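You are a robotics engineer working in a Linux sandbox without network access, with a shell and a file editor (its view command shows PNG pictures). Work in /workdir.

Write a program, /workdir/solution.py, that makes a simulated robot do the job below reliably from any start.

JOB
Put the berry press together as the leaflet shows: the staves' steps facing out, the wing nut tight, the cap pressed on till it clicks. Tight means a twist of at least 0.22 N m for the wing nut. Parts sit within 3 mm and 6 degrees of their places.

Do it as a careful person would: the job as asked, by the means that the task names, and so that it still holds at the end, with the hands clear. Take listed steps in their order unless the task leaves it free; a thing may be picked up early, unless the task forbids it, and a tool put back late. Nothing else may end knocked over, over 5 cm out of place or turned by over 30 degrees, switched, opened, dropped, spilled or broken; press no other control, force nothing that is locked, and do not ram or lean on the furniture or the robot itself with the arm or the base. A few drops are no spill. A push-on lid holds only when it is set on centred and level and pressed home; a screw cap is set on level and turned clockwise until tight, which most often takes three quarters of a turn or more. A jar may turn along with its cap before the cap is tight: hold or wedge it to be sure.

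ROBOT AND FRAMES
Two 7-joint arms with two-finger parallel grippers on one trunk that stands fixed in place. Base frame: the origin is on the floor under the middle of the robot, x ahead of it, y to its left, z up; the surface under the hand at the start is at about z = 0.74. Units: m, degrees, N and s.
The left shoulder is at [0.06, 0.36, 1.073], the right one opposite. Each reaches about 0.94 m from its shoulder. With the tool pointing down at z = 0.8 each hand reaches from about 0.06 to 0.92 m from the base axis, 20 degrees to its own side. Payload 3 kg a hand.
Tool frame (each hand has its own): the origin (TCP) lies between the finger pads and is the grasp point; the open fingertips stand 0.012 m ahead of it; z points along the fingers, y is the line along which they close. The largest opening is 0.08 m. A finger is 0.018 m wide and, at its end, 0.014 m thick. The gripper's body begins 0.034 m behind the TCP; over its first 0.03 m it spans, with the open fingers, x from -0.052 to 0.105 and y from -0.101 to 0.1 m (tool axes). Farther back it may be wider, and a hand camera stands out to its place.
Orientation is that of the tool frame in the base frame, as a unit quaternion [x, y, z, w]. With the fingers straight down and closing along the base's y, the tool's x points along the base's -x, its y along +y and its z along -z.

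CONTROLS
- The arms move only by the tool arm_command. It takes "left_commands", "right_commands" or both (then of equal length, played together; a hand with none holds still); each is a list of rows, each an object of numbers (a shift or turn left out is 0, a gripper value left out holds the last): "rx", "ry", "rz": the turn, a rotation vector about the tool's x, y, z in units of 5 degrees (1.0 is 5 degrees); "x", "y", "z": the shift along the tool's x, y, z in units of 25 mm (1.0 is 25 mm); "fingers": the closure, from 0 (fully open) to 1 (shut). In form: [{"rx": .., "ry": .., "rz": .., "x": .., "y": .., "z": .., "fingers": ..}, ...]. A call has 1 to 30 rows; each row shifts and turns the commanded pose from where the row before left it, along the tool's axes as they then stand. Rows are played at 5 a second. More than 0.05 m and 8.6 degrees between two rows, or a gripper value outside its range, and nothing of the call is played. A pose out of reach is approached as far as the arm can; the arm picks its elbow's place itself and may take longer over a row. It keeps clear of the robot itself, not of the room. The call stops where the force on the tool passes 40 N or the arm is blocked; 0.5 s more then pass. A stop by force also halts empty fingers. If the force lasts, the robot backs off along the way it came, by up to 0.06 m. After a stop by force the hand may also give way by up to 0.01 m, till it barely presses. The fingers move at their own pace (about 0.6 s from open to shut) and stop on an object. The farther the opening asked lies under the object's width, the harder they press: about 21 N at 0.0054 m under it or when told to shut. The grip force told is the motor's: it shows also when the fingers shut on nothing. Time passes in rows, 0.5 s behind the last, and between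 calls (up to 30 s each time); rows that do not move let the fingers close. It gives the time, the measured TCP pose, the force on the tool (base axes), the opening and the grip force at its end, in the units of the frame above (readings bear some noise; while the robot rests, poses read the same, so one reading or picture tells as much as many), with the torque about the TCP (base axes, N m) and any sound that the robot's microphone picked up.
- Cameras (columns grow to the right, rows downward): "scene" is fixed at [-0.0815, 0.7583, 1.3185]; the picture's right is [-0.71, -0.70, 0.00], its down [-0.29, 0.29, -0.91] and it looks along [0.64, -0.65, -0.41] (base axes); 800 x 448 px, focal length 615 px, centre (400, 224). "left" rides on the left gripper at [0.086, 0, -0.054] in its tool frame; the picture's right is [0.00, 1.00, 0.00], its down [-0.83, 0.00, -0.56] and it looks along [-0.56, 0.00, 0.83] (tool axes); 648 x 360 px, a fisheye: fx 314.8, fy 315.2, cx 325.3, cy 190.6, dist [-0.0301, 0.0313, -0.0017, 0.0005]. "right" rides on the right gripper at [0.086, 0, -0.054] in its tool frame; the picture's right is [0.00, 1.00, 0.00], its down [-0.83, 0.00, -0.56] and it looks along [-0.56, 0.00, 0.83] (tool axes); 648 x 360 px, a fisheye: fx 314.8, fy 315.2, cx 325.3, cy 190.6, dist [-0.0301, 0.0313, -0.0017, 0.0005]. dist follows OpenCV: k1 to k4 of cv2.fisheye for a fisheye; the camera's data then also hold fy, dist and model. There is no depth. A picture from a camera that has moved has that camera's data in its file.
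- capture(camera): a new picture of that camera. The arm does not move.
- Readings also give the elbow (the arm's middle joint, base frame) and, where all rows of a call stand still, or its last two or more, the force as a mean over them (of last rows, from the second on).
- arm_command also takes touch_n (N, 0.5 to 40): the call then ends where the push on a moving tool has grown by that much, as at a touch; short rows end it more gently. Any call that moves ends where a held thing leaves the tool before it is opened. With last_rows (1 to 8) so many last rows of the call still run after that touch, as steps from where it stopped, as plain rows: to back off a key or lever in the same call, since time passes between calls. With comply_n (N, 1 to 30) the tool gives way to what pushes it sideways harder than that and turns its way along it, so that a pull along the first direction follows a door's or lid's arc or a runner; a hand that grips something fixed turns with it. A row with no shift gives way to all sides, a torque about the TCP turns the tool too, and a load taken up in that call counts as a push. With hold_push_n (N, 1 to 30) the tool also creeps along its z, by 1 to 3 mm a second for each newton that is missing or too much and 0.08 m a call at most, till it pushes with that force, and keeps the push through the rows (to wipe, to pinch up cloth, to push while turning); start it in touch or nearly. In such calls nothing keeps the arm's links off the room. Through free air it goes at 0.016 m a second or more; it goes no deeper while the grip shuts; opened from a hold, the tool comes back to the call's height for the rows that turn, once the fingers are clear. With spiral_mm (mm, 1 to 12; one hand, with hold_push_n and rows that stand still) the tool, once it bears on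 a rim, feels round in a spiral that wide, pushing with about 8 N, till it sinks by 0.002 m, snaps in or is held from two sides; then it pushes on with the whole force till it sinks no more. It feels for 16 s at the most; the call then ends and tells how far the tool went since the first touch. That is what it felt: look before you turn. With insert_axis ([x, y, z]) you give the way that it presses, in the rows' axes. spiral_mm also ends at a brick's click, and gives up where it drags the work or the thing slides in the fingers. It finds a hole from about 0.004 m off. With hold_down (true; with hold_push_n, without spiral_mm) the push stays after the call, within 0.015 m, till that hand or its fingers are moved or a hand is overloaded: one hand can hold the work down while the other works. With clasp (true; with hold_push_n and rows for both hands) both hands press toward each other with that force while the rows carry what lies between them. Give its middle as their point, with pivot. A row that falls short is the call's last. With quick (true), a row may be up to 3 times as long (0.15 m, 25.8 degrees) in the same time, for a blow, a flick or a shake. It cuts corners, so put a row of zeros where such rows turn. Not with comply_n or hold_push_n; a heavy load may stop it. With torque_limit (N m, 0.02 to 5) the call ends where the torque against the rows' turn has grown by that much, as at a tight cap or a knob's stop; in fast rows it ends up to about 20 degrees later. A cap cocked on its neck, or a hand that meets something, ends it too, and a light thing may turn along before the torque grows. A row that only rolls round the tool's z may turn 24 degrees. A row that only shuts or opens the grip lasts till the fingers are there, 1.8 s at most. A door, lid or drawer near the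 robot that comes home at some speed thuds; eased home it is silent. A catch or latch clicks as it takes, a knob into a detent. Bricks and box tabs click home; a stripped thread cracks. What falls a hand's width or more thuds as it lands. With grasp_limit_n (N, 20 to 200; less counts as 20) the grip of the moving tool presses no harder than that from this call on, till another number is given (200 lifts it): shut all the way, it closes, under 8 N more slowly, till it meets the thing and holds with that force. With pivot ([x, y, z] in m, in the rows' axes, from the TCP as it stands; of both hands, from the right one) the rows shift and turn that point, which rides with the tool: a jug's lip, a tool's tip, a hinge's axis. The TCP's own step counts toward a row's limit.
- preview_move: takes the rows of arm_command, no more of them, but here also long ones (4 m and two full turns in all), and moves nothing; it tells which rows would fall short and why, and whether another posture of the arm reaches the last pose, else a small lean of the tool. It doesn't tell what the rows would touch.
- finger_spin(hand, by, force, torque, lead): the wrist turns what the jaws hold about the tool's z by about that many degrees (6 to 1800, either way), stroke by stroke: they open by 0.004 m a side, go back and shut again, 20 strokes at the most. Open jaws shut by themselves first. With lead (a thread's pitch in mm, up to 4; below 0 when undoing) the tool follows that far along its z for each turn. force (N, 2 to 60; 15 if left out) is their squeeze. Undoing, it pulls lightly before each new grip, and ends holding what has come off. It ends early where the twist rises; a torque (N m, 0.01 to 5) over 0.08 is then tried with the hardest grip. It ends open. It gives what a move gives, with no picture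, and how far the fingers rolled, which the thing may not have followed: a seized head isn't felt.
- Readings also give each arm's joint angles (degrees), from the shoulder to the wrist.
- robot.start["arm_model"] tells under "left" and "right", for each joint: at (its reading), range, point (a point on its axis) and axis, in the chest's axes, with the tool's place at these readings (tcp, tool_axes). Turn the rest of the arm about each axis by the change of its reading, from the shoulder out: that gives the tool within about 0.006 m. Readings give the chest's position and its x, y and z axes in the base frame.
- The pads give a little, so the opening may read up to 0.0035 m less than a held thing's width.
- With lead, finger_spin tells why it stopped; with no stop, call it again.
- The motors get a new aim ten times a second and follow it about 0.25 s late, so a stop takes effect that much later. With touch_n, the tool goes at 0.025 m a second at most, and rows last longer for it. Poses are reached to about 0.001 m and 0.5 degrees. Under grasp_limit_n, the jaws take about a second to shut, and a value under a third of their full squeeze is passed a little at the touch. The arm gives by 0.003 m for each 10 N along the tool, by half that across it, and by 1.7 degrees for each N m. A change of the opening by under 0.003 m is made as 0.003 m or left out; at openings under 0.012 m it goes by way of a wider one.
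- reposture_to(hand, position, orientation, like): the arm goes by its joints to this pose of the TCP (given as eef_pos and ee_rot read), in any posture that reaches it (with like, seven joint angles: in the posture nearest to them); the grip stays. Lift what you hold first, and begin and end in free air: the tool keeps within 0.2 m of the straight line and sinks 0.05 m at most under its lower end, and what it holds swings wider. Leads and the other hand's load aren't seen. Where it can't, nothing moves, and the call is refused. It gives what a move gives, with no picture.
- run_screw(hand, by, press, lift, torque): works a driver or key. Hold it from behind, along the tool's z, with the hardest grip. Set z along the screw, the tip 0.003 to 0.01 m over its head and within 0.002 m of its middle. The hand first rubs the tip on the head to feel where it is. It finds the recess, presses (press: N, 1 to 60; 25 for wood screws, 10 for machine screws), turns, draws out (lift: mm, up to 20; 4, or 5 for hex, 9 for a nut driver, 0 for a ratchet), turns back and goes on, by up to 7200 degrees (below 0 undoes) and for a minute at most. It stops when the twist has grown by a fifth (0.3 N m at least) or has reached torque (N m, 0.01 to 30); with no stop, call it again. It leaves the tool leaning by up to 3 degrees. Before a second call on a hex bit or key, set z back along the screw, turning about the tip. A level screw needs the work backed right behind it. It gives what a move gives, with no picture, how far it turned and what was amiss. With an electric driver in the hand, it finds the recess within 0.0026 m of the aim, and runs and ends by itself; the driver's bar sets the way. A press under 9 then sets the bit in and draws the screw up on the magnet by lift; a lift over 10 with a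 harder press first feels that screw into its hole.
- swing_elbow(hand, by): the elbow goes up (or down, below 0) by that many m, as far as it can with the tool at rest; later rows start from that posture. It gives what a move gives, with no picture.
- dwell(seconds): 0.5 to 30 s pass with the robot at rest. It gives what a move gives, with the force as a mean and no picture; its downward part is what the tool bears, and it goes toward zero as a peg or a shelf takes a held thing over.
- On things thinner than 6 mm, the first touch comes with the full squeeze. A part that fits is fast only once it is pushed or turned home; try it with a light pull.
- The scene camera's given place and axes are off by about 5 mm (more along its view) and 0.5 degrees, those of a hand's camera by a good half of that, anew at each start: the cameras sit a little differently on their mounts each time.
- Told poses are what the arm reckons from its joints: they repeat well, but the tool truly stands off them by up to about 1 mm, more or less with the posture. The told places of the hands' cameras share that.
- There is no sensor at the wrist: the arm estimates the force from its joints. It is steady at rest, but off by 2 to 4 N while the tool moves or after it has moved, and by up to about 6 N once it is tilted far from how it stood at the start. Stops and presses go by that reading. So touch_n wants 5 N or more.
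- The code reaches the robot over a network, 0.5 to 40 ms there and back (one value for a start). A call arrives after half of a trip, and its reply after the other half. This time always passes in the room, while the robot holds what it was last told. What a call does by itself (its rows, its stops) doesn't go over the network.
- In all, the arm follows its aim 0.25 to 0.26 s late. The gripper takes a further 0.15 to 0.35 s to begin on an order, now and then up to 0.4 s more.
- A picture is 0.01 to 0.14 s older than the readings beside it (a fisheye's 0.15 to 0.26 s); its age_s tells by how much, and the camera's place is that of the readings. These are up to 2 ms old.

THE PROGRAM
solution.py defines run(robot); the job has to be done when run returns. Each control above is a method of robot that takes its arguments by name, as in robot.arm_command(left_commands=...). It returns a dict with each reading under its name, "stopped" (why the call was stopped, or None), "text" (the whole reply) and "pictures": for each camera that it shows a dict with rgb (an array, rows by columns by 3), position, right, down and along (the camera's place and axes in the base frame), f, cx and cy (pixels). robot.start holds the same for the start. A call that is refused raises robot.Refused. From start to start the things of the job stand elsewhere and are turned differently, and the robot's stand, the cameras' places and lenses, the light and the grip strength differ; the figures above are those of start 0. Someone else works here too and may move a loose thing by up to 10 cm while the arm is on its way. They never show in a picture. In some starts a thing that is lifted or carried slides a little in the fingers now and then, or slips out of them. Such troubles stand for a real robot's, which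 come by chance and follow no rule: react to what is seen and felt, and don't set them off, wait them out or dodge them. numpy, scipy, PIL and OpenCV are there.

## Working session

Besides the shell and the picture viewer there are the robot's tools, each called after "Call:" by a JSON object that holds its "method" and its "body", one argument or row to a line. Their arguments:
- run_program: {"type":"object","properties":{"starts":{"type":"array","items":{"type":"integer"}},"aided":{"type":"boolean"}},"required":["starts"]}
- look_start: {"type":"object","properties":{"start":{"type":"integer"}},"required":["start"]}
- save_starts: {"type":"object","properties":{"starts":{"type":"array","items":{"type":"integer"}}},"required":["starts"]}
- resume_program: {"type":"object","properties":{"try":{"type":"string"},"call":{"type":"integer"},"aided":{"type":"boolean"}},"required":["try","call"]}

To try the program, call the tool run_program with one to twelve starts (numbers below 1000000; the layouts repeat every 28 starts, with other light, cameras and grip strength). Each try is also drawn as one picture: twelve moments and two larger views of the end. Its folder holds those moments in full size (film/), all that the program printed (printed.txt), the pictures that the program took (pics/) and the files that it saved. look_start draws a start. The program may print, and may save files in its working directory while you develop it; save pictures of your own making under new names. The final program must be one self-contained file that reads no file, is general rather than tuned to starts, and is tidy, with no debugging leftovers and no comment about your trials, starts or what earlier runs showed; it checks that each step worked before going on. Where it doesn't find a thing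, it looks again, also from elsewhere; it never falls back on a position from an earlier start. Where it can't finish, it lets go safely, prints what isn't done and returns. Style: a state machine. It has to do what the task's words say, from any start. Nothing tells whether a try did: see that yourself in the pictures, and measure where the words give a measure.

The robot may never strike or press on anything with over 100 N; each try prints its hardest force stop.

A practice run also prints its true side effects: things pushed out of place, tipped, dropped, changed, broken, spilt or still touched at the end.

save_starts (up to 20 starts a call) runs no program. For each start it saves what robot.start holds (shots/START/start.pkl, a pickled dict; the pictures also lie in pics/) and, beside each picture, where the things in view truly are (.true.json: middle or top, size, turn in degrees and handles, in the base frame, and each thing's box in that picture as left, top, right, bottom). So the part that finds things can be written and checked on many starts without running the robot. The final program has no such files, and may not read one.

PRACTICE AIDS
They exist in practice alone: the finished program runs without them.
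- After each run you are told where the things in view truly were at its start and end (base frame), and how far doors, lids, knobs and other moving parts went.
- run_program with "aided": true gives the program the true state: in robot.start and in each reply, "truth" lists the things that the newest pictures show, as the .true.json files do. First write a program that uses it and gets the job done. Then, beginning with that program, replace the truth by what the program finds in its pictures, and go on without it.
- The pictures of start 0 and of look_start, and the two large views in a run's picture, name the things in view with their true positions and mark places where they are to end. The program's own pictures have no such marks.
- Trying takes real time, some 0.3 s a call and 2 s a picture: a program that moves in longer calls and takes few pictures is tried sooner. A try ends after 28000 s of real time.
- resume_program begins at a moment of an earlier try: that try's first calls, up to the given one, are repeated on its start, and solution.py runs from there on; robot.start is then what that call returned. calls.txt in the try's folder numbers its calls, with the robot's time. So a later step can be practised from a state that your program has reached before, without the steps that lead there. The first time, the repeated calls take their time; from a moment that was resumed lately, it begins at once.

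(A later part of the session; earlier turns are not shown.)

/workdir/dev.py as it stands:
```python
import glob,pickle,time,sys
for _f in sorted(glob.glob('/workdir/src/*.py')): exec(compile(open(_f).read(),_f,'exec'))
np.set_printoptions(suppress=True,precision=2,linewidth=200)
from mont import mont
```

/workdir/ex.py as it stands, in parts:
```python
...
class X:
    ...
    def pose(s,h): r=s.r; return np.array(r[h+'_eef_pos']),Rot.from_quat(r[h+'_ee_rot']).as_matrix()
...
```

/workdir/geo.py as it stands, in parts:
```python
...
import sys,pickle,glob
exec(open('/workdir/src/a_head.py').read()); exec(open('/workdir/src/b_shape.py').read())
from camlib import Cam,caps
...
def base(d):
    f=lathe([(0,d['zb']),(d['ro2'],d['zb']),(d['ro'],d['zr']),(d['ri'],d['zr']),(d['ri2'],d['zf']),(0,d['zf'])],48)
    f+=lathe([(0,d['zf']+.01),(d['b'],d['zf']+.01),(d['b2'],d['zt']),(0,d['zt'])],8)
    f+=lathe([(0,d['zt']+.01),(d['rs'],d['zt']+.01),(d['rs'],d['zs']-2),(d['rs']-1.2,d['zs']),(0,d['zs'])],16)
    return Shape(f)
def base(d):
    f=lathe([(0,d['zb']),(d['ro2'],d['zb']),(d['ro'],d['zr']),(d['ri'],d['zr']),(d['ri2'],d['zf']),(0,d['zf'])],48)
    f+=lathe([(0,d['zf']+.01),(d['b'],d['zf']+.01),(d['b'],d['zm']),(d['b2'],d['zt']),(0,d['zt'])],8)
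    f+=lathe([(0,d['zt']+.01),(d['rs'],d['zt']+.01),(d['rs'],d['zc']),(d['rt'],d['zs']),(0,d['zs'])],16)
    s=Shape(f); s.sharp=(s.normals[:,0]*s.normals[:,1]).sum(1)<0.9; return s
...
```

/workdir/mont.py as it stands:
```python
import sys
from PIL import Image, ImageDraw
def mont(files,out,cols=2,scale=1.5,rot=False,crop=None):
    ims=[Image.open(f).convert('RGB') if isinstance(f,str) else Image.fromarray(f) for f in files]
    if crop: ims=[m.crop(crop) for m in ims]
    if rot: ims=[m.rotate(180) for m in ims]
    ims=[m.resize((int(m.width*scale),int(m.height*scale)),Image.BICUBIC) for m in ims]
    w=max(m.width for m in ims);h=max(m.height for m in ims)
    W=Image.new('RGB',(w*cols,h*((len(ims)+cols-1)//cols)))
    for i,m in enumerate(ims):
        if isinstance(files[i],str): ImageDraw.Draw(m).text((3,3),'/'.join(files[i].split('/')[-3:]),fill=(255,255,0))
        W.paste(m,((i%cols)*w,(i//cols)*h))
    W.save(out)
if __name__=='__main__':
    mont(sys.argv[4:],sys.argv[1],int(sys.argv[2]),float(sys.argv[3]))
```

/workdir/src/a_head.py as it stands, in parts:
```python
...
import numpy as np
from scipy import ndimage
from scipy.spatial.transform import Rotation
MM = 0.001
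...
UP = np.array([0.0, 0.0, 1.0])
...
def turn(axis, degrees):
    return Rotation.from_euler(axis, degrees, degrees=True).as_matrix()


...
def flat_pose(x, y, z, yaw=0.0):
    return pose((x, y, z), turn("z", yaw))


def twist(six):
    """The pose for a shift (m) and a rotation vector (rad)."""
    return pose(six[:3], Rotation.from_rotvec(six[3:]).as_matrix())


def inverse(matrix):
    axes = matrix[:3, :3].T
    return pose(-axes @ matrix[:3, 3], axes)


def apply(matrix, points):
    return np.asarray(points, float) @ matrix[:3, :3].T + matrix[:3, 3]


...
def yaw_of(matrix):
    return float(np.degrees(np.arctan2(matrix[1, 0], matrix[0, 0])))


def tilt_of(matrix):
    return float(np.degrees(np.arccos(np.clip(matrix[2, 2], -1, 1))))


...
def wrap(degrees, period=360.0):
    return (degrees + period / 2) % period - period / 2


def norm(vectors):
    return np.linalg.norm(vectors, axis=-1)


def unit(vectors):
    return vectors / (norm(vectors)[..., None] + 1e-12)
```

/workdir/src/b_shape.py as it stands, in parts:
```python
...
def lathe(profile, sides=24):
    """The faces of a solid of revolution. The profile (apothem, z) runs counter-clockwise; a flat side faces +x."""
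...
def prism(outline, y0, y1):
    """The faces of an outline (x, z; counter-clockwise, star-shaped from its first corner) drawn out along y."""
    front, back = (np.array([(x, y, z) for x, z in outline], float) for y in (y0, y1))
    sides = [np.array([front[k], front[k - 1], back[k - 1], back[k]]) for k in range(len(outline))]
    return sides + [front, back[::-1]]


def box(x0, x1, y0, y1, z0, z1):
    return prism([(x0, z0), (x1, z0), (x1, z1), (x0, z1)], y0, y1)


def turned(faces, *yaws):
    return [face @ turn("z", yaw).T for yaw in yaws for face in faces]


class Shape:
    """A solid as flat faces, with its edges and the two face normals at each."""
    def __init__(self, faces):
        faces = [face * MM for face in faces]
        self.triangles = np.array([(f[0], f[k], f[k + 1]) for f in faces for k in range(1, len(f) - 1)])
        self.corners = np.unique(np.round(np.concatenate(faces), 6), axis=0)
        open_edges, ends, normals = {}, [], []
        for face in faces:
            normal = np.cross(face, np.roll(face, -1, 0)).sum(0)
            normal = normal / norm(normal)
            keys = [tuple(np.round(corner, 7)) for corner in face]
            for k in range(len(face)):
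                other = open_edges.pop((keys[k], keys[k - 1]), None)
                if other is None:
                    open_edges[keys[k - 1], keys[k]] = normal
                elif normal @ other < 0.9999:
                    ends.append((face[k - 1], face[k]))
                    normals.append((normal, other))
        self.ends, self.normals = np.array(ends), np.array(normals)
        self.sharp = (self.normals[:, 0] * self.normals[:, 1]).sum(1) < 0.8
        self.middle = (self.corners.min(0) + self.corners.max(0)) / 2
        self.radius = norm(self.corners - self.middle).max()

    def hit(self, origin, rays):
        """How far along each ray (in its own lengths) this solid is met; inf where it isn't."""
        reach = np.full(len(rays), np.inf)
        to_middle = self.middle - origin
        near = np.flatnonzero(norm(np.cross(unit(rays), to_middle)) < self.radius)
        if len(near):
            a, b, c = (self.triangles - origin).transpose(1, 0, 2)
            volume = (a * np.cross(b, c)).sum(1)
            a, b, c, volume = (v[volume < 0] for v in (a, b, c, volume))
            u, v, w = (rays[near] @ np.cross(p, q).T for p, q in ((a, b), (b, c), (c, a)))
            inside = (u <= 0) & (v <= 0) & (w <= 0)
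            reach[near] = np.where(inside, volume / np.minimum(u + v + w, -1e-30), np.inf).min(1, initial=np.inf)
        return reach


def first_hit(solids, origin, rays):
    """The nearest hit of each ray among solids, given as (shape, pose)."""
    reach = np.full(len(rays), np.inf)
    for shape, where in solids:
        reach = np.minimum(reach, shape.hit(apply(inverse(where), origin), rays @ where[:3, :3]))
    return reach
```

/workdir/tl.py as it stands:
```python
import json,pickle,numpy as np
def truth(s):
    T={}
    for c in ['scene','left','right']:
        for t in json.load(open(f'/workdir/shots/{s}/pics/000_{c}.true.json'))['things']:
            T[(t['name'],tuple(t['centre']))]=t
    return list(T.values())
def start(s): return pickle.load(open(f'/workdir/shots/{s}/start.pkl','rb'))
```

View /workdir/pics/a.png

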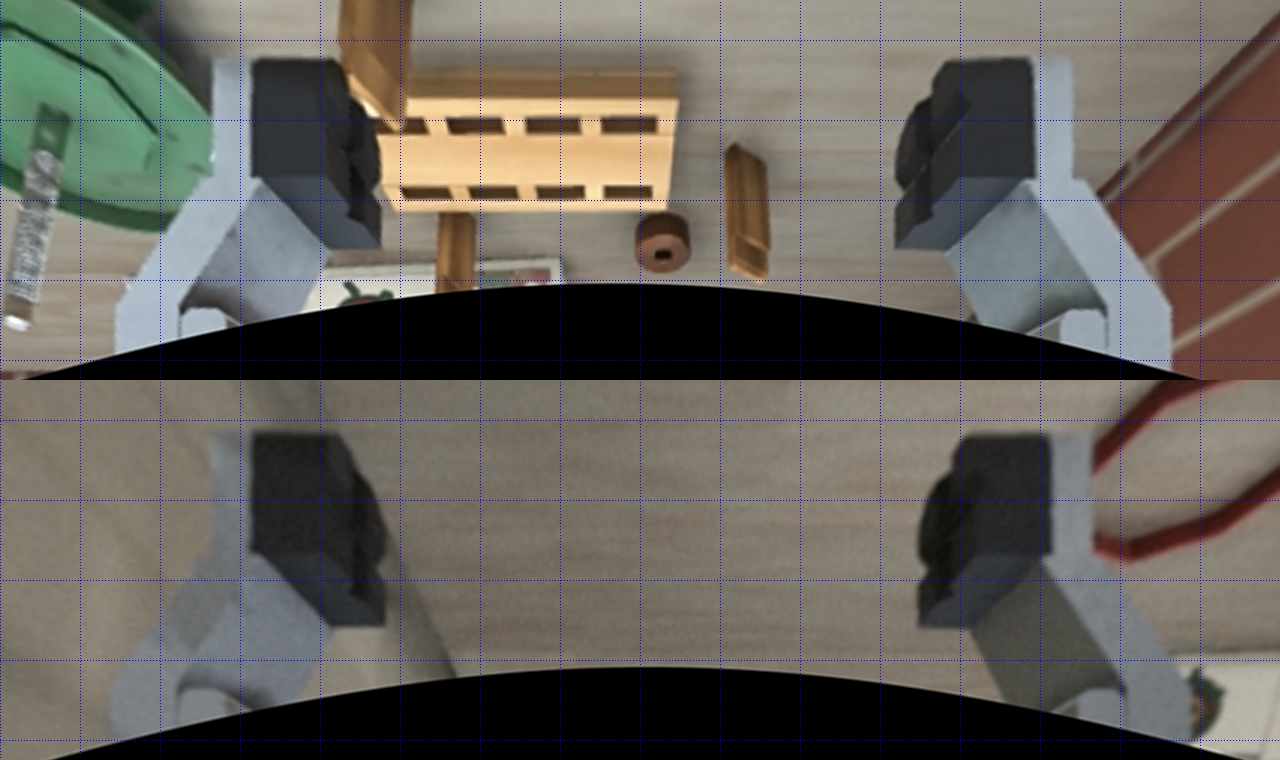

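```bash
cd /workdir; python3 - <<'E'
s=open('src/b_shape.py').read()
s=s.replace('''        self.sharp = (self.normals[:, 0] * self.normals[:, 1]).sum(1) < 0.8
''','''        self.sharp = (self.normals[:, 0] * self.normals[:, 1]).sum(1) < 0.85
''')
s=s.replace('''    def hit(self, origin, rays):''','''    def skin(self, count):
        """Points spread evenly over the surface, and the normal at each."""
        a, b, c = self.triangles.transpose(1, 0, 2)
        normals = np.cross(b - a, c - a)
        areas = np.cumsum(norm(normals))
        k = np.searchsorted(areas, (np.arange(count) + 0.5) / count * areas[-1])
        shares = np.random.default_rng(0).dirichlet((1, 1, 1), count)
        return (shares[:, :, None] * self.triangles[k]).sum(1), normals[k] / norm(normals[k])[:, None]

    def hit(self, origin, rays):''')
s=s.replace('''        self.radius = norm(self.corners - self.middle).max()
''','''        self.radius = norm(self.corners - self.middle).max()
        a, b, c = self.triangles.transpose(1, 0, 2)
        self.area = norm(np.cross(b - a, c - a)).sum() / 2
''')
s=s[:s.index('def first_hit')]+'''def first_hit(things, origin, rays):
    """How far along each ray the nearest of the things is met."""
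    reach = np.full(len(rays), np.inf)
    for thing in things:
        local = inverse(thing.where)
        reach = np.minimum(reach, thing.kind.shape.hit(apply(local, origin), rays @ local[:3, :3].T))
    return reach

'''
open('src/b_shape.py','w').write(s)
E
cat > src/d_kinds.py <<'E'

# ---------------------------------------------------------------- what there is

GREY, BLACK, RED, WOOD, WALNUT, BRASS, GREEN = range(7)

# Each colour is a line from lit to shaded, and a width, in (log R/G, log G/B, log G) against the bench's colour.
PALETTE = np.array([
    [(0.00, 0.00, 0.60), (0.01, 0.01, -0.45), (0.040, 0.035, 0.15)],
    [(-0.06, -0.11, -0.55), (-0.02, -0.07, -1.90), (0.035, 0.035, 0.15)],
    [(0.45, 0.00, -0.50), (1.20, 0.10, -2.20), (0.110, 0.055, 0.40)],
    [(0.11, 0.18, 0.35), (0.27, 0.35, -0.70), (0.035, 0.050, 0.30)],
    [(0.17, 0.01, -0.40), (0.31, 0.21, -1.20), (0.040, 0.045, 0.30)],
    [(0.06, 0.45, 0.40), (0.20, 0.65, -0.40), (0.060, 0.075, 0.40)],
    [(-0.24, 0.08, 0.00), (-0.60, 0.35, -1.30), (0.080, 0.060, 0.40)]], np.float32)


class Kind:
    """A sort of thing. It looks the same fold times round its z, and also upside down if it is reversible.

    Each of its rests is a way to lie on the bench: a turn about its z, then a tilt about y.
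    """

    def __init__(self, name, colour, faces, fold=1, reversible=False, rests=((0, 0),)):
        self.name, self.colour, self.fold, self.reversible = name, colour, fold, reversible
        self.shape = Shape(faces)
        self.rests = [turn("y", tilt) @ turn("z", spin) for spin, tilt in rests]
        self.skin, self.skin_normals = self.shape.skin(160)

    def resting(self, axes, x=0.0, y=0.0):
        """The pose on the bench with these axes and the middle over (x, y)."""
        middle = axes @ self.shape.middle
        return pose((x - middle[0], y - middle[1], TABLE_Z - (self.shape.corners @ axes[2]).min()), axes)

    def half_turn(self, axis):
        return pose(self.shape.middle, turn(axis, 180)) @ pose(-self.shape.middle)


class Thing:
    def __init__(self, kind, where):
        self.kind, self.where = kind, where

    @property
    def middle(self):
        return apply(self.where, self.kind.shape.middle)

    @property
    def corners(self):
        return apply(self.where, self.kind.shape.corners)


def tube(inner, outer, height, sides=32):
    return lathe([(inner, 0), (outer, 0), (outer, height), (inner, height)], sides)


BASE = Kind("base", GREEN,
            lathe([(0, 31), (89.5, 31), (96.3, 49.3), (92, 49.3), (88.4, 35), (0, 35)], 48)
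            + lathe([(0, 35.1), (46, 35.1), (46, 39.6), (43, 43), (0, 43)], 8)
            + lathe([(0, 43.1), (6.8, 43.1), (6.8, 178), (4.6, 182.4), (0, 182.4)], 16)
            + box(-122, -93, -14, 14, 33, 47) + turned(box(70, 110, -11.5, 11.5, 0, 6), 0, 120, 240))
RACK = Kind("rack", WOOD, box(-47.5, 47.5, -105, 105, 0, 24), fold=2)
LEAFLET = Kind("leaflet", GREY, prism([(0, 4.7), (2, 4.7), (151, 266.4), (149, 266.4)], -210, 210))
WALLS = Kind("walls", RED, box(392, 500, -730, 730, 0, 260) + box(-500, 500, 728, 830, 0, 260)
             + box(-500, 500, -830, -725, 0, 800))
PAD = Kind("finger pad", BLACK, box(-9, 9, 0, 9.3, -7.5, 7.5))
FINGER = Kind("finger", GREY, box(-11, 11, -1, 16, -9, 10) + box(-12, 12, 5, 30, -36, -6))

RING = Kind("socket ring", RED,
            lathe([(46.5, 0), (64.5, 0), (64.5, 24), (62.6, 24), (61.5, 4), (49.5, 4), (48.6, 24), (46.5, 24)], 8),
            fold=8, rests=((0, 0), (0, 180), (0, 90)))
STAVE = Kind("stave", WOOD,
             prism([(-5.5, 0), (5.5, 0), (5.5, 74), (2, 74), (2, 90), (-0.5, 95), (-5.5, 95)], -17, 17),
             rests=((0, 0), (0, 90), (180, 90), (90, 90), (270, 90)))
HOOP = Kind("top hoop", RED, tube(59.4, 62.5, 18, 8) + turned(box(62.6, 88.5, -6.75, 6.75, 0.7, 17.3), 0, 180),
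            fold=2, reversible=True)
PLATE = Kind("pressing plate", WOOD, lathe([(7.6, 0), (45, 0), (45, 12), (16, 12), (16, 52), (7.6, 52)], 32),
             fold=24, rests=((0, 0), (0, 144), (0, 180)))
SPACER = Kind("spacer", WALNUT, tube(7.5, 24, 24), fold=24, reversible=True, rests=((0, 0), (0, 90)))
WASHER = Kind("washer", BRASS, tube(8.5, 19, 8), fold=24, reversible=True)
NUT = Kind("wing nut", GREEN, tube(7.4, 15.8, 20) + turned(box(14, 34, -4, 4, 7, 19), 0, 180),
           fold=2, rests=((0, 0), (0, 180), (90, 90)))
CAP = Kind("cap", BLACK, lathe([(0, 0), (11, 0), (11, 14), (7, 18), (0, 18)]),
           fold=24, rests=((0, 0), (0, 180), (0, 90)))

LEAFLET_ORDER = [RING] + [STAVE] * 8 + [HOOP, PLATE, SPACER, SPACER, WASHER, NUT, CAP]

E
cat > src/e_view.py <<'E'

# ---------------------------------------------------------------- pictures

def each_finger(kind, tool, opening):
    return [Thing(kind, tool @ flat_pose(0, 0, 0, yaw) @ pose((0, opening / 2, 0))) for yaw in (0, 180)]


def sample(image, pixels):
    pixels = pixels.astype(np.float32).reshape(len(pixels), -1, 2)
    return cv2.remap(image, pixels[..., 0], pixels[..., 1], cv2.INTER_LINEAR, borderMode=cv2.BORDER_REPLICATE)


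class Camera:
    """What is learnt about a hand's camera: how it truly sits on its mount, and how it sees the bench's colour."""

    def __init__(self):
        self.mount = np.eye(4)
        self.bench = None


class View:
    """One picture of a hand's fisheye camera."""

    COARSE = 4

    def __init__(self, picture, camera, tool, opening):
        axes = np.array([picture["right"], picture["down"], picture["along"]]).T
        self.told = pose(picture["position"], Rotation.from_matrix(axes).as_matrix())
        self.focal, self.centre = np.array([picture["f"], picture["fy"]]), np.array([picture["cx"], picture["cy"]])
        self.lens = [*picture["dist"][::-1], 1.0]
        self.camera, self.tool, self.opening = camera, tool, opening
        self.fingers = each_finger(FINGER, tool, opening)
        rgb = np.asarray(picture["rgb"], np.float32)
        self.size = np.array(rgb.shape[1::-1])
        logs = np.log(cv2.GaussianBlur(rgb, (0, 0), 0.8) + 10)
        tones = np.stack([logs[..., 0] - logs[..., 1], logs[..., 1] - logs[..., 2], logs[..., 1]], -1)
        bench = self.bench_tone(tones)
        self.image = cv2.GaussianBlur(rgb, (0, 0), 0.5) * float(140 / np.exp(bench[2]))
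        self.colours = self.classify(tones - bench)

    @property
    def where(self):
        return self.told @ self.camera.mount

    def project(self, points, where=None):
        local = apply(inverse(self.where if where is None else where), points)
        aside = np.hypot(local[..., 0], local[..., 1]) + 1e-12
        angle = np.minimum(np.arctan2(aside, local[..., 2]), 1.5)
        return local[..., :2] * (angle * np.polyval(self.lens, angle ** 2) / aside)[..., None] * self.focal + self.centre

    def coarse_rays(self):
        """The ray through the middle of each block of pixels."""
        grid = np.meshgrid(*(np.arange(self.COARSE // 2, n, self.COARSE) for n in self.size))
        flat = (np.stack(grid, -1).reshape(-1, 2) - self.centre) / self.focal
        angle = bent = norm(flat)
        for _ in range(5):
            angle = bent / np.polyval(self.lens, angle ** 2)
        return np.column_stack([unit(flat) * np.sin(angle)[:, None], np.cos(angle)]) @ self.where[:3, :3].T

    def inside(self, pixels, margin=5):
        in_frame = ((pixels > margin) & (pixels < self.size - margin - 1)).all(-1)
        return in_frame & (norm((pixels - self.centre) / self.focal) < 1.05)

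    def bench_tone(self, tones):
        """The bench's colour in this picture; the camera's first picture tells what to look for."""
        half, rays = self.COARSE // 2, self.coarse_rays()
        tones = tones[half::self.COARSE, half::self.COARSE].reshape(-1, 3)[rays[:, 2] < -0.7]
        if self.camera.bench is None:
            self.camera.bench = np.median(tones, 0)
        alike = (abs(tones - self.camera.bench) < (0.07, 0.07, 0.8)).all(1)
        return np.median(tones[alike], 0) if alike.sum() > 200 else self.camera.bench

    @staticmethod
    def classify(tones):
        """For each colour of the palette, how likely each pixel has it (0 to 255)."""
        likely = []
        for lit, shaded, width in PALETTE:
            offset, line = (tones - lit) / width, (shaded - lit) / width
            offset -= np.clip(offset @ line / (line @ line), 0, 1)[..., None] * line
            likely.append((1 + np.einsum("ijk,ijk->ij", offset, offset) / 4) ** -4)
        return (255 * np.array(likely) / sum(likely)).astype(np.uint8)

    def sees(self, points, things):
        """Which points lie in the picture with none of the things before them."""
        seen = self.inside(self.project(points))
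        eye = self.where[:3, 3]
        rays = points[seen] - eye
        seen[seen] = first_hit(things, eye, rays) > 1 - 0.7 * MM / norm(rays)
        return seen


# ---------------------------------------------------------------- fitting shapes to pictures

class Outline:
    """Points on the edges of a thing that a view should show, and where the picture has an edge near each."""

    def __init__(self, view, thing, others, spacing=5.0):
        shape, self.view, self.colour = thing.kind.shape, view, thing.kind.colour
        eye = apply(inverse(thing.where), view.where[:3, 3])
        facing = ((eye - shape.ends[:, :1]) * shape.normals).sum(2) > 0
        contour = facing[:, 0] != facing[:, 1]
        edges = np.flatnonzero(contour | (facing.all(1) & shape.sharp))
        ends = view.project(apply(thing.where, shape.ends[edges]))
        length = np.cumsum(np.r_[0, np.minimum(norm(ends[:, 1] - ends[:, 0]), 600)])
        spacing = np.clip(length[-1] / 300, spacing / 2, 2 * spacing)
        marks = np.interp(np.arange(spacing / 2, length[-1], spacing), length, np.arange(len(length)))
        edges, share = edges[marks.astype(int)], marks[:, None] % 1
        points = shape.ends[edges, 0] * (1 - share) + shape.ends[edges, 1] * share
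        seen = view.sees(apply(thing.where, points), [thing, *others])
        edges, self.points = edges[seen], points[seen]
        self.contour = contour[edges]
        self.along = unit(shape.ends[edges, 1] - shape.ends[edges, 0])
        self.outward = unit(shape.normals[edges].sum(1))

    def measure(self, where, reach):
        """Finds the best edge within reach (pixels) across each point."""
        pixels, ahead, outside = (self.view.project(apply(where, self.points + 0.2 * MM * d))
                                  for d in (0, self.along, self.outward))
        along = unit(ahead - pixels)
        across = along[:, ::-1] * (1, -1)
        across *= np.where(((outside - pixels) * across).sum(1) < 0, -1, 1)[:, None]
        steps = np.arange(-reach - 1, reach + 1.1, 0.5)
        line = pixels[:, None] + steps[:, None] * across[:, None]
        profile = sum(sample(self.view.image, line + k * along[:, None]) for k in (-1, 0, 1)) / 3
        slope = norm(profile[:, 2:] - profile[:, :-2])
        peak = (slope[:, 1:-1] >= slope[:, :-2]) & (slope[:, 1:-1] > slope[:, 2:])
        inner, outer = (sample(self.view.colours[self.colour], line[:, 2:-2] + k * across[:, None]) / 255
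                        for k in (-2, 2))
        fitting = (0.15 + inner) * np.where(self.contour[:, None], 1.3 - outer, 0.3 + outer)
        merit = peak * np.minimum(slope[:, 1:-1], 12 + 0.2 * slope[:, 1:-1]) * fitting
        best = (merit * np.exp(-(steps[2:-2] / reach) ** 2)).argmax(1)
        rows = np.arange(len(best))
        before, top, after = (slope[rows, best + k] for k in range(3))
        self.offsets = steps[best + 2] + np.clip(0.25 * (before - after) / np.minimum(before - 2 * top + after, -1e-6), -1, 1)
        self.found, self.across = pixels + self.offsets[:, None] * across, across
        self.weights = np.clip((top - 2.5) / 7, 0, 1) * peak[rows, best]

    def errors(self, where, camera=None):
        pixels = self.view.project(apply(where, self.points), camera)
        return ((pixels - self.found) * self.across).sum(1) * self.weights


def outlines(thing, views, others):
    found = [Outline(view, thing, [*others, *view.fingers]) for view in views]
    return [outline for outline in found if len(outline.points) > 3]


def improve(errors, guess, scale):
    """Robust Gauss-Newton steps on parameters given in units of their expected spread."""
    now = errors(guess)
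    slopes = np.column_stack([(errors(guess + 0.01 * k) - now) / 0.01 for k in np.eye(len(guess))])
    change = np.zeros(len(guess))
    for _ in range(4):
        weighted = slopes.T / (1 + ((now + slopes @ change) / scale) ** 2) / (2 * scale) ** 2
        change = -np.linalg.solve(weighted @ slopes + np.eye(len(guess)), weighted @ now + guess)
    return guess + change


def spread(shift, degrees):
    return np.r_[np.array(shift) * MM, np.radians(degrees)]


ON_BENCH = spread((8, 8, 0), (0, 0, 20))
ANYHOW = spread((6, 6, 6), (12, 12, 12))


def fit(thing, views, others, freedom, frame=None, reaches=(6, 4, 2.5, 1.5)):
    """The thing, moved till its edges match the views. Freedom is the likely error in the frame (else about its middle)."""
    frame = pose(thing.middle) if frame is None else frame
    free, local = np.flatnonzero(freedom), inverse(frame) @ thing.where

    def moved(values):
        six = np.zeros(6)
        six[free] = values * freedom[free]
        return frame @ twist(six) @ local

    def errors(values):
        where = moved(values)
        return np.concatenate([outline.errors(where) for outline in lines])

    values = np.zeros(len(free))
    for count, reach in enumerate(reaches):
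        if count % 2 == 0:
            lines = outlines(Thing(thing.kind, moved(values)), views, others)
        if not lines:
            break
        for outline in lines:
            outline.measure(moved(values), reach)
        values = improve(errors, values, reach / 4)
    return Thing(thing.kind, moved(values))


def agreement(thing, views, others):
    """How well the views bear out the thing's edges and colour (0 to 1); None where too little of it shows."""
    lines = outlines(thing, views, others)
    points, normals = apply(thing.where, thing.kind.skin), thing.kind.skin_normals @ thing.where[:3, :3].T
    tints, facing = [], 0
    for outline in lines:
        view = outline.view
        outline.measure(thing.where, 2.5)
        front = points[(unit(view.where[:3, 3] - points) * normals).sum(1) > 0.3]
        seen = front[view.sees(front, [thing, *others, *view.fingers])]
        facing = max(facing, len(seen) / max(len(front), 1))
        if len(seen):
            tints.append(sample(view.colours[thing.kind.colour], view.project(seen)).ravel() / 255)
    if facing < 0.2:
        return None
    edges = np.concatenate([outline.weights * np.exp(-(outline.offsets / 1.2) ** 2) for outline in lines])
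    return float(edges.mean() * min(1, np.concatenate(tints).mean() / 0.7))


def calibrate(camera, base, views):
    """Sets the camera's mount from its views of the base and of its own finger pads; returns the base as it sees it."""
    freedom = np.r_[spread((3, 3, 3), (0.4, 0.4, 0.4)), spread((5, 5, 0.5), (0, 0, 3))]
    first_mount, pads = camera.mount, each_finger(PAD, views[0].tool, views[0].opening)

    def poses(values):
        return first_mount @ twist((values * freedom)[:6]), base.where @ twist((values * freedom)[6:])

    def errors(values):
        mount, where = poses(values)
        return np.concatenate([line.errors(where, line.view.told @ mount) for line in lines]
                              + [line.errors(pad.where, line.view.told @ mount) for line, pad in zip(pad_lines, pads)])

    values = np.zeros(12)
    for reach in (10, 7, 5, 3, 2, 2, 1.5):
        camera.mount, where = poses(values)
        lines = outlines(Thing(BASE, where), views, [])
        pad_lines = [Outline(views[0], pad, []) for pad in pads]
        for line in lines:
            line.measure(where, reach)
        for line, pad in zip(pad_lines, pads):
            line.measure(pad.where, 2 * reach)
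        values = improve(errors, values, reach / 4)
    camera.mount, where = poses(values)
    return Thing(BASE, where)

E
cat >> dev.py <<'E'
def load(run,tag='',cams=None):
    cams=cams or {h:Camera() for h in('left','right')}; V=[]
    for f in sorted(glob.glob(f'/workdir/runs/{run}/cap_*{tag}.pkl')):
        d=pickle.load(open(f,'rb')); h=d['hand']; r=d['r']
        v=View(d['pic'],cams[h],pose(r[h+'_eef_pos'],Rotation.from_quat(r[h+'_ee_rot']).as_matrix()),r[h+'_opening']); v.d=d; v.hand=h; v.name=f; V.append(v)
    return V,cams
PAL=np.array([(128,128,128),(0,0,255),(255,0,0),(255,160,0),(160,0,200),(255,255,0),(0,200,0)],float)
def labels(v): return (np.tensordot(v.colours.astype(np.float32)/255,PAL,(0,0))).clip(0,255).astype(np.uint8)
def draw(v,things,others=(),zoom=1,crop=False,fingers=True):
    im=cv2.resize(v.image.clip(0,255).astype(np.uint8),None,fx=zoom,fy=zoom,interpolation=cv2.INTER_CUBIC); ps=[]
    for t in things:
        o=Outline(v,t,[x for x in [*things,*others] if x is not t]+(v.fingers if fingers else []),2)
        if not len(o.points): continue
        p=np.round((v.project(apply(t.where,o.points))+.5)*zoom-.5).astype(int); ps.append(p); im[p[:,1],p[:,0]]=(0,255,255)
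        if zoom>1: im[p[:,1]+1,p[:,0]]=im[p[:,1],p[:,0]+1]=(0,255,255)
    if crop and ps:
        p=np.concatenate(ps); lo=np.maximum(p.min(0)-crop,0); hi=p.max(0)+crop; im=im[lo[1]:hi[1],lo[0]:hi[0]]
    return im
E
cat > t3.py <<'E'
exec(open('dev.py').read())
ims=[]
for s,i in((30,3),(44,1),(49,4),(40,12),(50,9),(34,13)):
    t=time.time(); V,_=load(f'022_start{s}'); print(time.time()-t); ims+=[draw(V[i],V[i].fingers,fingers=False),labels(V[i])]
mont(ims,'pics/a.png',4,0.75)
E
python3 t3.py
```

```text
1.062816858291626
1.0411739349365234
0.9790470600128174
0.9126918315887451
0.9209306240081787
0.9375338554382324
```

View /workdir/pics/a.png

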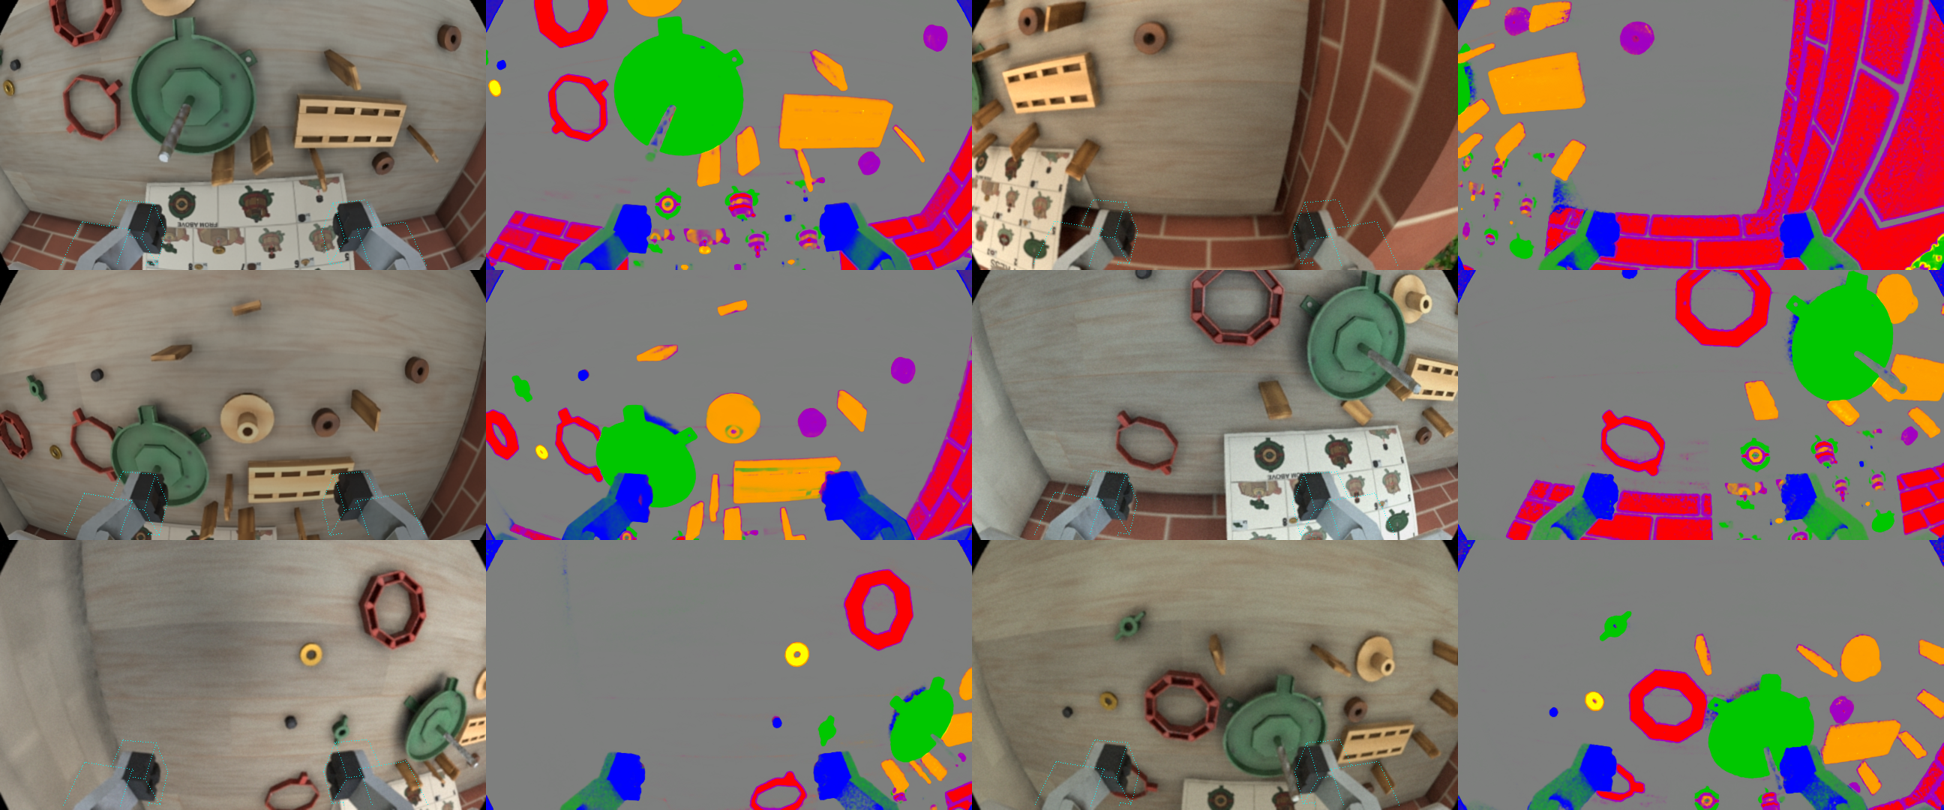

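```bash
cd /workdir; python3 - <<'E'
s=open('src/e_view.py').read()
s=s.replace("self.classify(tones - bench)","self.classify(tones - bench, rgb[..., 0] > 248)")
s=s.replace("def classify(tones):","def classify(tones, glare):")
s=s.replace("        return (255 * np.array(likely)","        likely[WOOD][glare] += 0.1\n        return (255 * np.array(likely)")
open('src/e_view.py','w').write(s)
s=open('src/d_kinds.py').read()
s=s.replace("box(-11, 11, -1, 16, -9, 10)","box(-11, 11, -2.5, 16, -9, 10)")
open('src/d_kinds.py','w').write(s)
E
cat > src/f_find.py <<'E'

# ---------------------------------------------------------------- finding things

BELIEVED = 0.42


class Hull:
    """A grid of cells over a region, with how well the views agree that each is filled with each colour."""

    STEP = 4 * MM

    def __init__(self, views, known, low, high):
        self.axes = [np.arange(a + self.STEP / 2, b, self.STEP) for a, b in zip(low, high)]
        self.low = np.array(low)
        self.fill = np.zeros([len(PALETTE)] + [len(axis) for axis in self.axes], np.uint8)
        sights = []
        for view in views:
            depth = first_hit([*known, *view.fingers], view.where[:3, 3], view.coarse_rays())
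            depth = ndimage.minimum_filter(depth.reshape(view.size[::-1] // view.COARSE), 2)
            sights.append((view, view.colours.argmax(0).astype(np.uint8), depth))
        level = np.stack(np.meshgrid(*self.axes[:2], [0.0], indexing="ij"), -1).reshape(-1, 3)
        for k, z in enumerate(self.axes[2]):
            votes = np.zeros((len(PALETTE), len(level)), np.float32)
            for view, labels, depth in sights:
                cells = np.flatnonzero(votes[GREY] < 2)
                points = level[cells] + z * UP
                pixels = view.project(points)
                seen = view.inside(pixels, 1)
                column, row = np.round(pixels[seen]).astype(int).T
                clear = norm(points[seen] - view.where[:3, 3]) < depth[row // view.COARSE, column // view.COARSE]
                votes[labels[row, column][clear], cells[seen][clear]] += 1
            total = votes.sum(0)
            fill = (votes - 0.3 * (total - votes) - 1.5 * votes[GREY]) / (total + 0.7) * (votes[GREY] < 2)
            self.fill[..., k] = (255 * np.clip(fill, 0, 1)).reshape(self.fill.shape[:3])

    def read(self, colour, points):
        cells = np.floor((points - self.low) / self.STEP).astype(int)
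        return self.fill[colour].ravel()[np.ravel_multi_index(np.moveaxis(cells, -1, 0), self.fill.shape[1:], "clip")] / 255

    def cells(self, colour):
        return self.low + (np.argwhere(self.fill[colour] > 60) + 0.5) * self.STEP

    def erase(self, thing):
        """Takes the cells that a thing explains out of the hull."""
        cells, corners = self.cells(thing.kind.colour), thing.kind.shape.corners
        local = apply(inverse(thing.where), cells)
        explained = ((local > corners.min(0) - 5 * MM) & (local < corners.max(0) + 5 * MM)).all(1)
        self.fill[thing.kind.colour][tuple(((cells[explained] - self.low) / self.STEP).astype(int).T)] = 0

    def guesses(self, kind, resting):
        """Poses at which the kind would fill the hull and leave the space round it empty, the best first."""
        order = np.random.default_rng(0).permutation(len(kind.skin))
        core = (kind.skin - 1.5 * MM * kind.skin_normals)[order]
        shell = kind.skin + 8 * MM * kind.skin_normals
        shell = shell[cKDTree(kind.shape.skin(2000)[0]).query(shell)[0] > 6 * MM]
        anchor = core[norm(core - kind.shape.middle).argmin()]
        cells, poses, scores = self.cells(kind.colour), [], []
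        if not resting:
            cells = cells[::len(cells) // 600 + 1]
        for axes in kind_axes(kind, resting):
            origins = cells - axes @ anchor
            if resting:
                height = kind.resting(axes)[2, 3]
                origins = origins[abs(origins[:, 2] - height) <= self.STEP]
                origins = np.unique(origins * (1, 1, 0), axis=0) + height * UP
            rough = self.read(kind.colour, origins[:, None] + core[:16] @ axes.T).mean(1)
            origins = origins[np.argsort(-rough)[:150 if resting else 12]]
            inner, outer = (origins[:, None] + points @ axes.T for points in (core, shell))
            score = self.read(kind.colour, inner).mean(1) - 0.7 * self.read(kind.colour, outer).mean(1)
            for k in np.flatnonzero(score > 0.12):
                poses.append(pose(origins[k], axes))
                scores.append(score[k])
        return np.array(poses).reshape(-1, 4, 4)[np.argsort(scores)[::-1]]


def kind_axes(kind, resting):
    """The orientations to try: each way to rest on the bench, or else all."""
    if not resting:
        return Rotation.random(1500, 0).as_matrix()
    step = min(15.0, np.degrees(5 * MM / kind.shape.radius))
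    return [turn("z", yaw) @ rest for rest in kind.rests
            for yaw in np.arange(0, 360 / (kind.fold if abs(rest[2, 2]) > 0.99 else 1), step)]


def look_alikes(thing, resting):
    """The thing, and its half turns that are easily mistaken for it."""
    kind = thing.kind
    axes = {STAVE: "xyz", RING: "x", NUT: "x", CAP: "x"}.get(kind, "")
    twins = [thing.where @ kind.half_turn(axis) for axis in axes]
    if resting:
        twins = [where for where in twins if any(norm(where[2, :3] - rest[2]) < 0.01 for rest in kind.rests)]
    return [thing] + [Thing(kind, where) for where in twins]


def nearest_views(point, views, count=5):
    showing = [view for view in views if view.sees(point[None], view.fingers)[0]]
    return sorted(showing, key=lambda view: norm(view.where[:3, 3] - point))[:count]


def best_fit(guesses, views, others, freedom, frame=None):
    """The fit, among those from these guesses, that agrees best with the views, and its agreement."""
    fits = [fit(guess, views, others, freedom, frame) for guess in guesses]
    marks = [agreement(thing, views, others) or 0.0 for thing in fits]
    return fits[int(np.argmax(marks))], max(marks)


def find(kind, count, hull, views, known, resting=True):
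    """Up to count things of a kind, besides the known ones."""
    guesses, found = hull.guesses(kind, resting), []
    freedom = ON_BENCH if resting else ANYHOW
    for _ in range(count + 4):
        if len(found) == count or not len(guesses):
            break
        middles = guesses[:, :3, :3] @ kind.shape.middle + guesses[:, :3, 3]
        close = norm(middles - middles[0]) < 0.45 * kind.shape.radius
        starts = []
        for where in guesses[close][:200]:
            corners = apply(where, kind.shape.corners)
            if len(starts) < (3 if resting else 8) and all(
                    cKDTree(start.corners).query(corners)[0].max() > 7 * MM for start in starts):
                starts.append(Thing(kind, where))
        near, others = nearest_views(middles[0], views), [*known, *found]
        thing, _ = best_fit(starts, near, others, freedom)
        thing, mark = best_fit(look_alikes(thing, resting), near, others, freedom)
        guesses = guesses[~close]
        if mark > BELIEVED and all(norm(other.middle - thing.middle) > 10 * MM for other in found):
            thing.mark = mark
            found.append(thing)
            hull.erase(thing)
            cores = np.einsum("nij,kj->nki", guesses[:, :3, :3], kind.skin[::8]) + guesses[:, None, :3, 3]
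            guesses = guesses[hull.read(kind.colour, cores).mean(1) > 0.15]
    return found


def find_leaflet(base, views):
    """The leaflet's board behind the base, found by its bright edge: first its foot, then its sides."""
    def contrast(poses, inner, outer):
        total = 0
        for view in views:
            pixels = [view.project(np.einsum("nij,kj->nki", poses[:, :3, :3], points * MM) + poses[:, None, :3, 3])
                      for points in (inner, outer)]
            step = (sample(view.image, pixels[0]) - sample(view.image, pixels[1])).mean(2)
            total = total + (np.clip(step, -10, 25) * view.inside(pixels[0])).sum(1)
        return poses[np.argmax(total)]

    foot = np.linspace((1, -130, 6.5), (1, 130, 6.5), 30)
    where = contrast(np.array([base.where @ flat_pose(x, 0.03, 0, yaw) for x in np.arange(0.12, 0.3, 0.002)
                               for yaw in np.arange(-12, 12.1, 1)]), foot, foot - (6, 0, 0))
    sides = np.concatenate([np.linspace((5, y, 13.5), (140, y, 250), 20) for y in (-208, 208)])
    where = contrast(np.array([where @ pose((0, y, 0)) for y in np.arange(-0.2, 0.2, 0.002)]),
                     sides, sides * (1, 1.03, 1))
    return fit(Thing(LEAFLET, where), views, [base], spread((4, 4, 0), (0, 0, 1)), reaches=(4, 3, 2))

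E
sed -i 's/^from scipy import ndimage/from scipy import ndimage\nfrom scipy.spatial import cKDTree/' src/a_head.py
cat >> dev.py <<'E'
NAME={RING:'socket ring',STAVE:'oak stave',HOOP:'top hoop',PLATE:'pressing plate',SPACER:'spacer block',WASHER:'thrust washer',NUT:'wing nut',CAP:'spindle cap'}
def terr(t,T):
    c=[x for x in T if x['name']==NAME[t.kind]]
    if not c: return None
    x=min(c,key=lambda x:norm(np.array(x['centre'])-t.middle)); e=(t.middle-x['centre'])*1000
    dy=wrap(yaw_of(t.where)-x['yaw'],360/t.kind.fold) if t.kind.fold<20 else 0
    return e,dy,tilt_of(t.where)-x['tilt']
E
cat > t4.py <<'E'
import os; os.environ['OPENBLAS_NUM_THREADS']='1'
exec(open('dev.py').read())
import tl
for s in sys.argv[1:]:
    V,cams=load(f'022_start{s}'); t0=time.time(); T=list({(x['name'],tuple(x['centre'])):x for v in V for x in v.d['truth']}.values())
    first=[V[4],V[13]]
    H=Hull(first,[],(0.45,-0.35,.74),(0.95,0.35,.80)); base=find(BASE,1,H,first,[])[0]; print(s,'base',base.where[:3,3]*1000,round(yaw_of(base.where),1),round(base.mark,2),round(time.time()-t0,1))
    for h in cams:
        vs=[v for v in V if v.hand==h]; vs=vs[5:]+vs[3:5]; b=calibrate(cams[h],base,vs); m=cams[h].mount
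        print('  ',h,b.where[:3,3]*1000,round(yaw_of(b.where),2),m[:3,3]*1000,Rotation.from_matrix(m[:3,:3]).as_rotvec(degrees=True),round(agreement(b,vs,[]),2),[round(agreement(p,vs[:1],[]) or 0,2) for p in each_finger(PAD,vs[0].tool,.08)],round(time.time()-t0,1))
    base=b; leaf=find_leaflet(base,nearest_views(apply(base.where,(0.2,0.03,0.03)),V,8)); o=base.where[:3,3]
    print('   leaf',(leaf.where[:3,3]-o)*1000,round(yaw_of(leaf.where),1),round(agreement(leaf,V,[base]),2),round(time.time()-t0,1))
    known=[base,leaf,Thing(WALLS,base.where)]
    H=Hull(V,known,o+(-.44,-.71,0),o+(.38,.71,.1)); print('   hull',round(time.time()-t0,1))
    for k,n in((RACK,1),(RING,1),(HOOP,1),(PLATE,1),(STAVE,8),(SPACER,2),(WASHER,1),(NUT,1),(CAP,1)):
        F=find(k,n,H,V,known); known+=F; out=[]
        for f in F:
            if k is RACK: out.append(f'{(f.where[:3,3]-o)*1000} {f.mark:.2f}'); continue
            e,dy,dt=terr(f,T); out.append(f'{f.mark:.2f}'+(f' !e{e} y{dy:.0f} t{dt:.0f}' if norm(e)>1.6 or abs(dy)>3 or abs(dt)>3 else ''))
        print('  ',k.name,'MISSING' if len(F)<n else '',', '.join(out),end=';')
    print(round(time.time()-t0,1))
    pickle.dump(({h:c.mount for h,c in cams.items()},[(t.kind.name,t.where) for t in known]),open(f'world{s}.pkl','wb'))
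E
python3 t4.py 30 40
```

```text
Traceback (most recent call last):
  File "/workdir/t4.py", line 7, in <module>
    H=Hull(first,[],(0.45,-0.35,.74),(0.95,0.35,.80)); base=find(BASE,1,H,first,[])[0]; print(s,'base',base.where[:3,3]*1000,round(yaw_of(base.where),1),round(base.mark,2),round(time.time()-t0,1))
                                                            ~~~~~~~~~~~~~~~~~~~~~~~^^^
IndexError: list index out of range
```

```bash
cd /workdir; cat > t5.py <<'E'
exec(open('dev.py').read())
V,cams=load('022_start30'); first=[V[4],V[13]]
H=Hull(first,[],(0.45,-0.35,.74),(0.95,0.35,.80)); G=H.guesses(BASE,True); print(len(G),[(g[:3,3]*1000,round(yaw_of(g))) for g in G[:4]])
t=fit(Thing(BASE,G[0]),first,[],ON_BENCH); print(t.where[:3,3],yaw_of(t.where),agreement(t,first,[]))
mont([draw(v,[t]) for v in first],'pics/a.png',2,1)
E
python3 t5.py
```

```text
0 []Traceback (most recent call last):
  File "/workdir/t5.py", line 4, in <module>
    t=fit(Thing(BASE,G[0]),first,[],ON_BENCH); print(t.where[:3,3],yaw_of(t.where),agreement(t,first,[]))
                     ~^^^
IndexError: index 0 is out of bounds for axis 0 with size 0
```

```bash
cd /workdir; python3 - <<'E'
s=open('src/f_find.py').read()
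s=s.replace('''        self.axes = [np.arange(a + self.STEP / 2, b, self.STEP) for a, b in zip(low, high)]
        self.low = np.array(low)
        self.fill = np.zeros([len(PALETTE)] + [len(axis) for axis in self.axes], np.uint8)
''','''        xs, ys, zs = (np.arange(a + self.STEP / 2, b, self.STEP) for a, b in zip(low, high))
        self.low = np.array(low) - self.STEP
        self.fill = np.zeros((len(PALETTE), len(xs) + 2, len(ys) + 2, len(zs) + 2), np.uint8)
''')
s=s.replace("np.meshgrid(*self.axes[:2], [0.0]","np.meshgrid(xs, ys, [0.0]").replace("for k, z in enumerate(self.axes[2]):","for k, z in enumerate(zs, 1):")
s=s.replace("self.fill[..., k] = (255 * np.clip(fill, 0, 1)).reshape(self.fill.shape[:3])","self.fill[:, 1:-1, 1:-1, k] = 255 * np.clip(fill, 0, 1).reshape(-1, len(xs), len(ys))")
s=s.replace("anchor = core[norm(core - kind.shape.middle).argmin()]","anchor = core[norm(core - core.mean(0)).argmin()]")
open('src/f_find.py','w').write(s)
E
python3 t4.py 30 40
```

```text
30 base [726.7  102.83 740.  ] 0.1 0.75 1.2
   left [729.67 100.48 740.64] 0.05 [-2.9   2.65  0.38] [-0.09  0.1   0.17] 0.77 [0, 0] 1.4
   right [729.04 100.44 740.16] -0.03 [-0.04  1.31 -4.01] [-0.07  0.19  0.01] 0.72 [0, 0] 1.6
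   leaf [194.1   74.49   0.  ] 3.4 0.77 1.9
   hull 5.0
   rack  [ 57.05 270.15  -0.16] 0.60;   socket ring  0.67 !e[-1.05  0.32  0.  ] y-0 t180;   top hoop  0.70;   pressing plate  0.83;   stave  0.67, 0.66 !e[-1.29  1.08  0.5 ] y0 t0, 0.76, 0.70 !e[-0.36  1.78  0.5 ] y-0 t0, 0.71, 0.68 !e[-1.48  1.14  0.5 ] y-0 t0, 0.66, 0.66;   spacer  0.72, 0.76;   washer  0.71;   wing nut  0.66;   cap  0.56 !e[-1.25 -0.13  1.95] y0 t90;13.0
40 base [683.67  48.41 740.  ] -119.2 0.64 1.1
   left [680.26  50.03 740.49] -120.1 [ 0.77  0.21 -4.19] [0.25 0.27 0.34] 0.7 [0, 0] 1.3
   right [679.74  48.72 740.57] -120.09 [ 1.38  2.54 -3.29] [-0.03  0.1   0.05] 0.71 [0, 0] 1.5
   leaf [ -75.99 -268.39    0.  ] -108.9 0.12 1.9
   hull 5.3
   rack  [ 57.3  271.69  -0.57] 0.61;   socket ring  0.68 !e[-0.   -1.88  0.  ] y-0 t180;   top hoop  0.66 !e[ 0.45 -1.75  0.  ] y-0 t0;   pressing plate  0.87;   stave MISSING 0.64, 0.67, 0.69, 0.66, 0.82 !e[-0.21 -0.92  0.5 ] y-153 t-0, 0.72, 0.70;   spacer  0.73, 0.67;   washer MISSING ;   wing nut  0.72;   cap MISSING ;15.5
```

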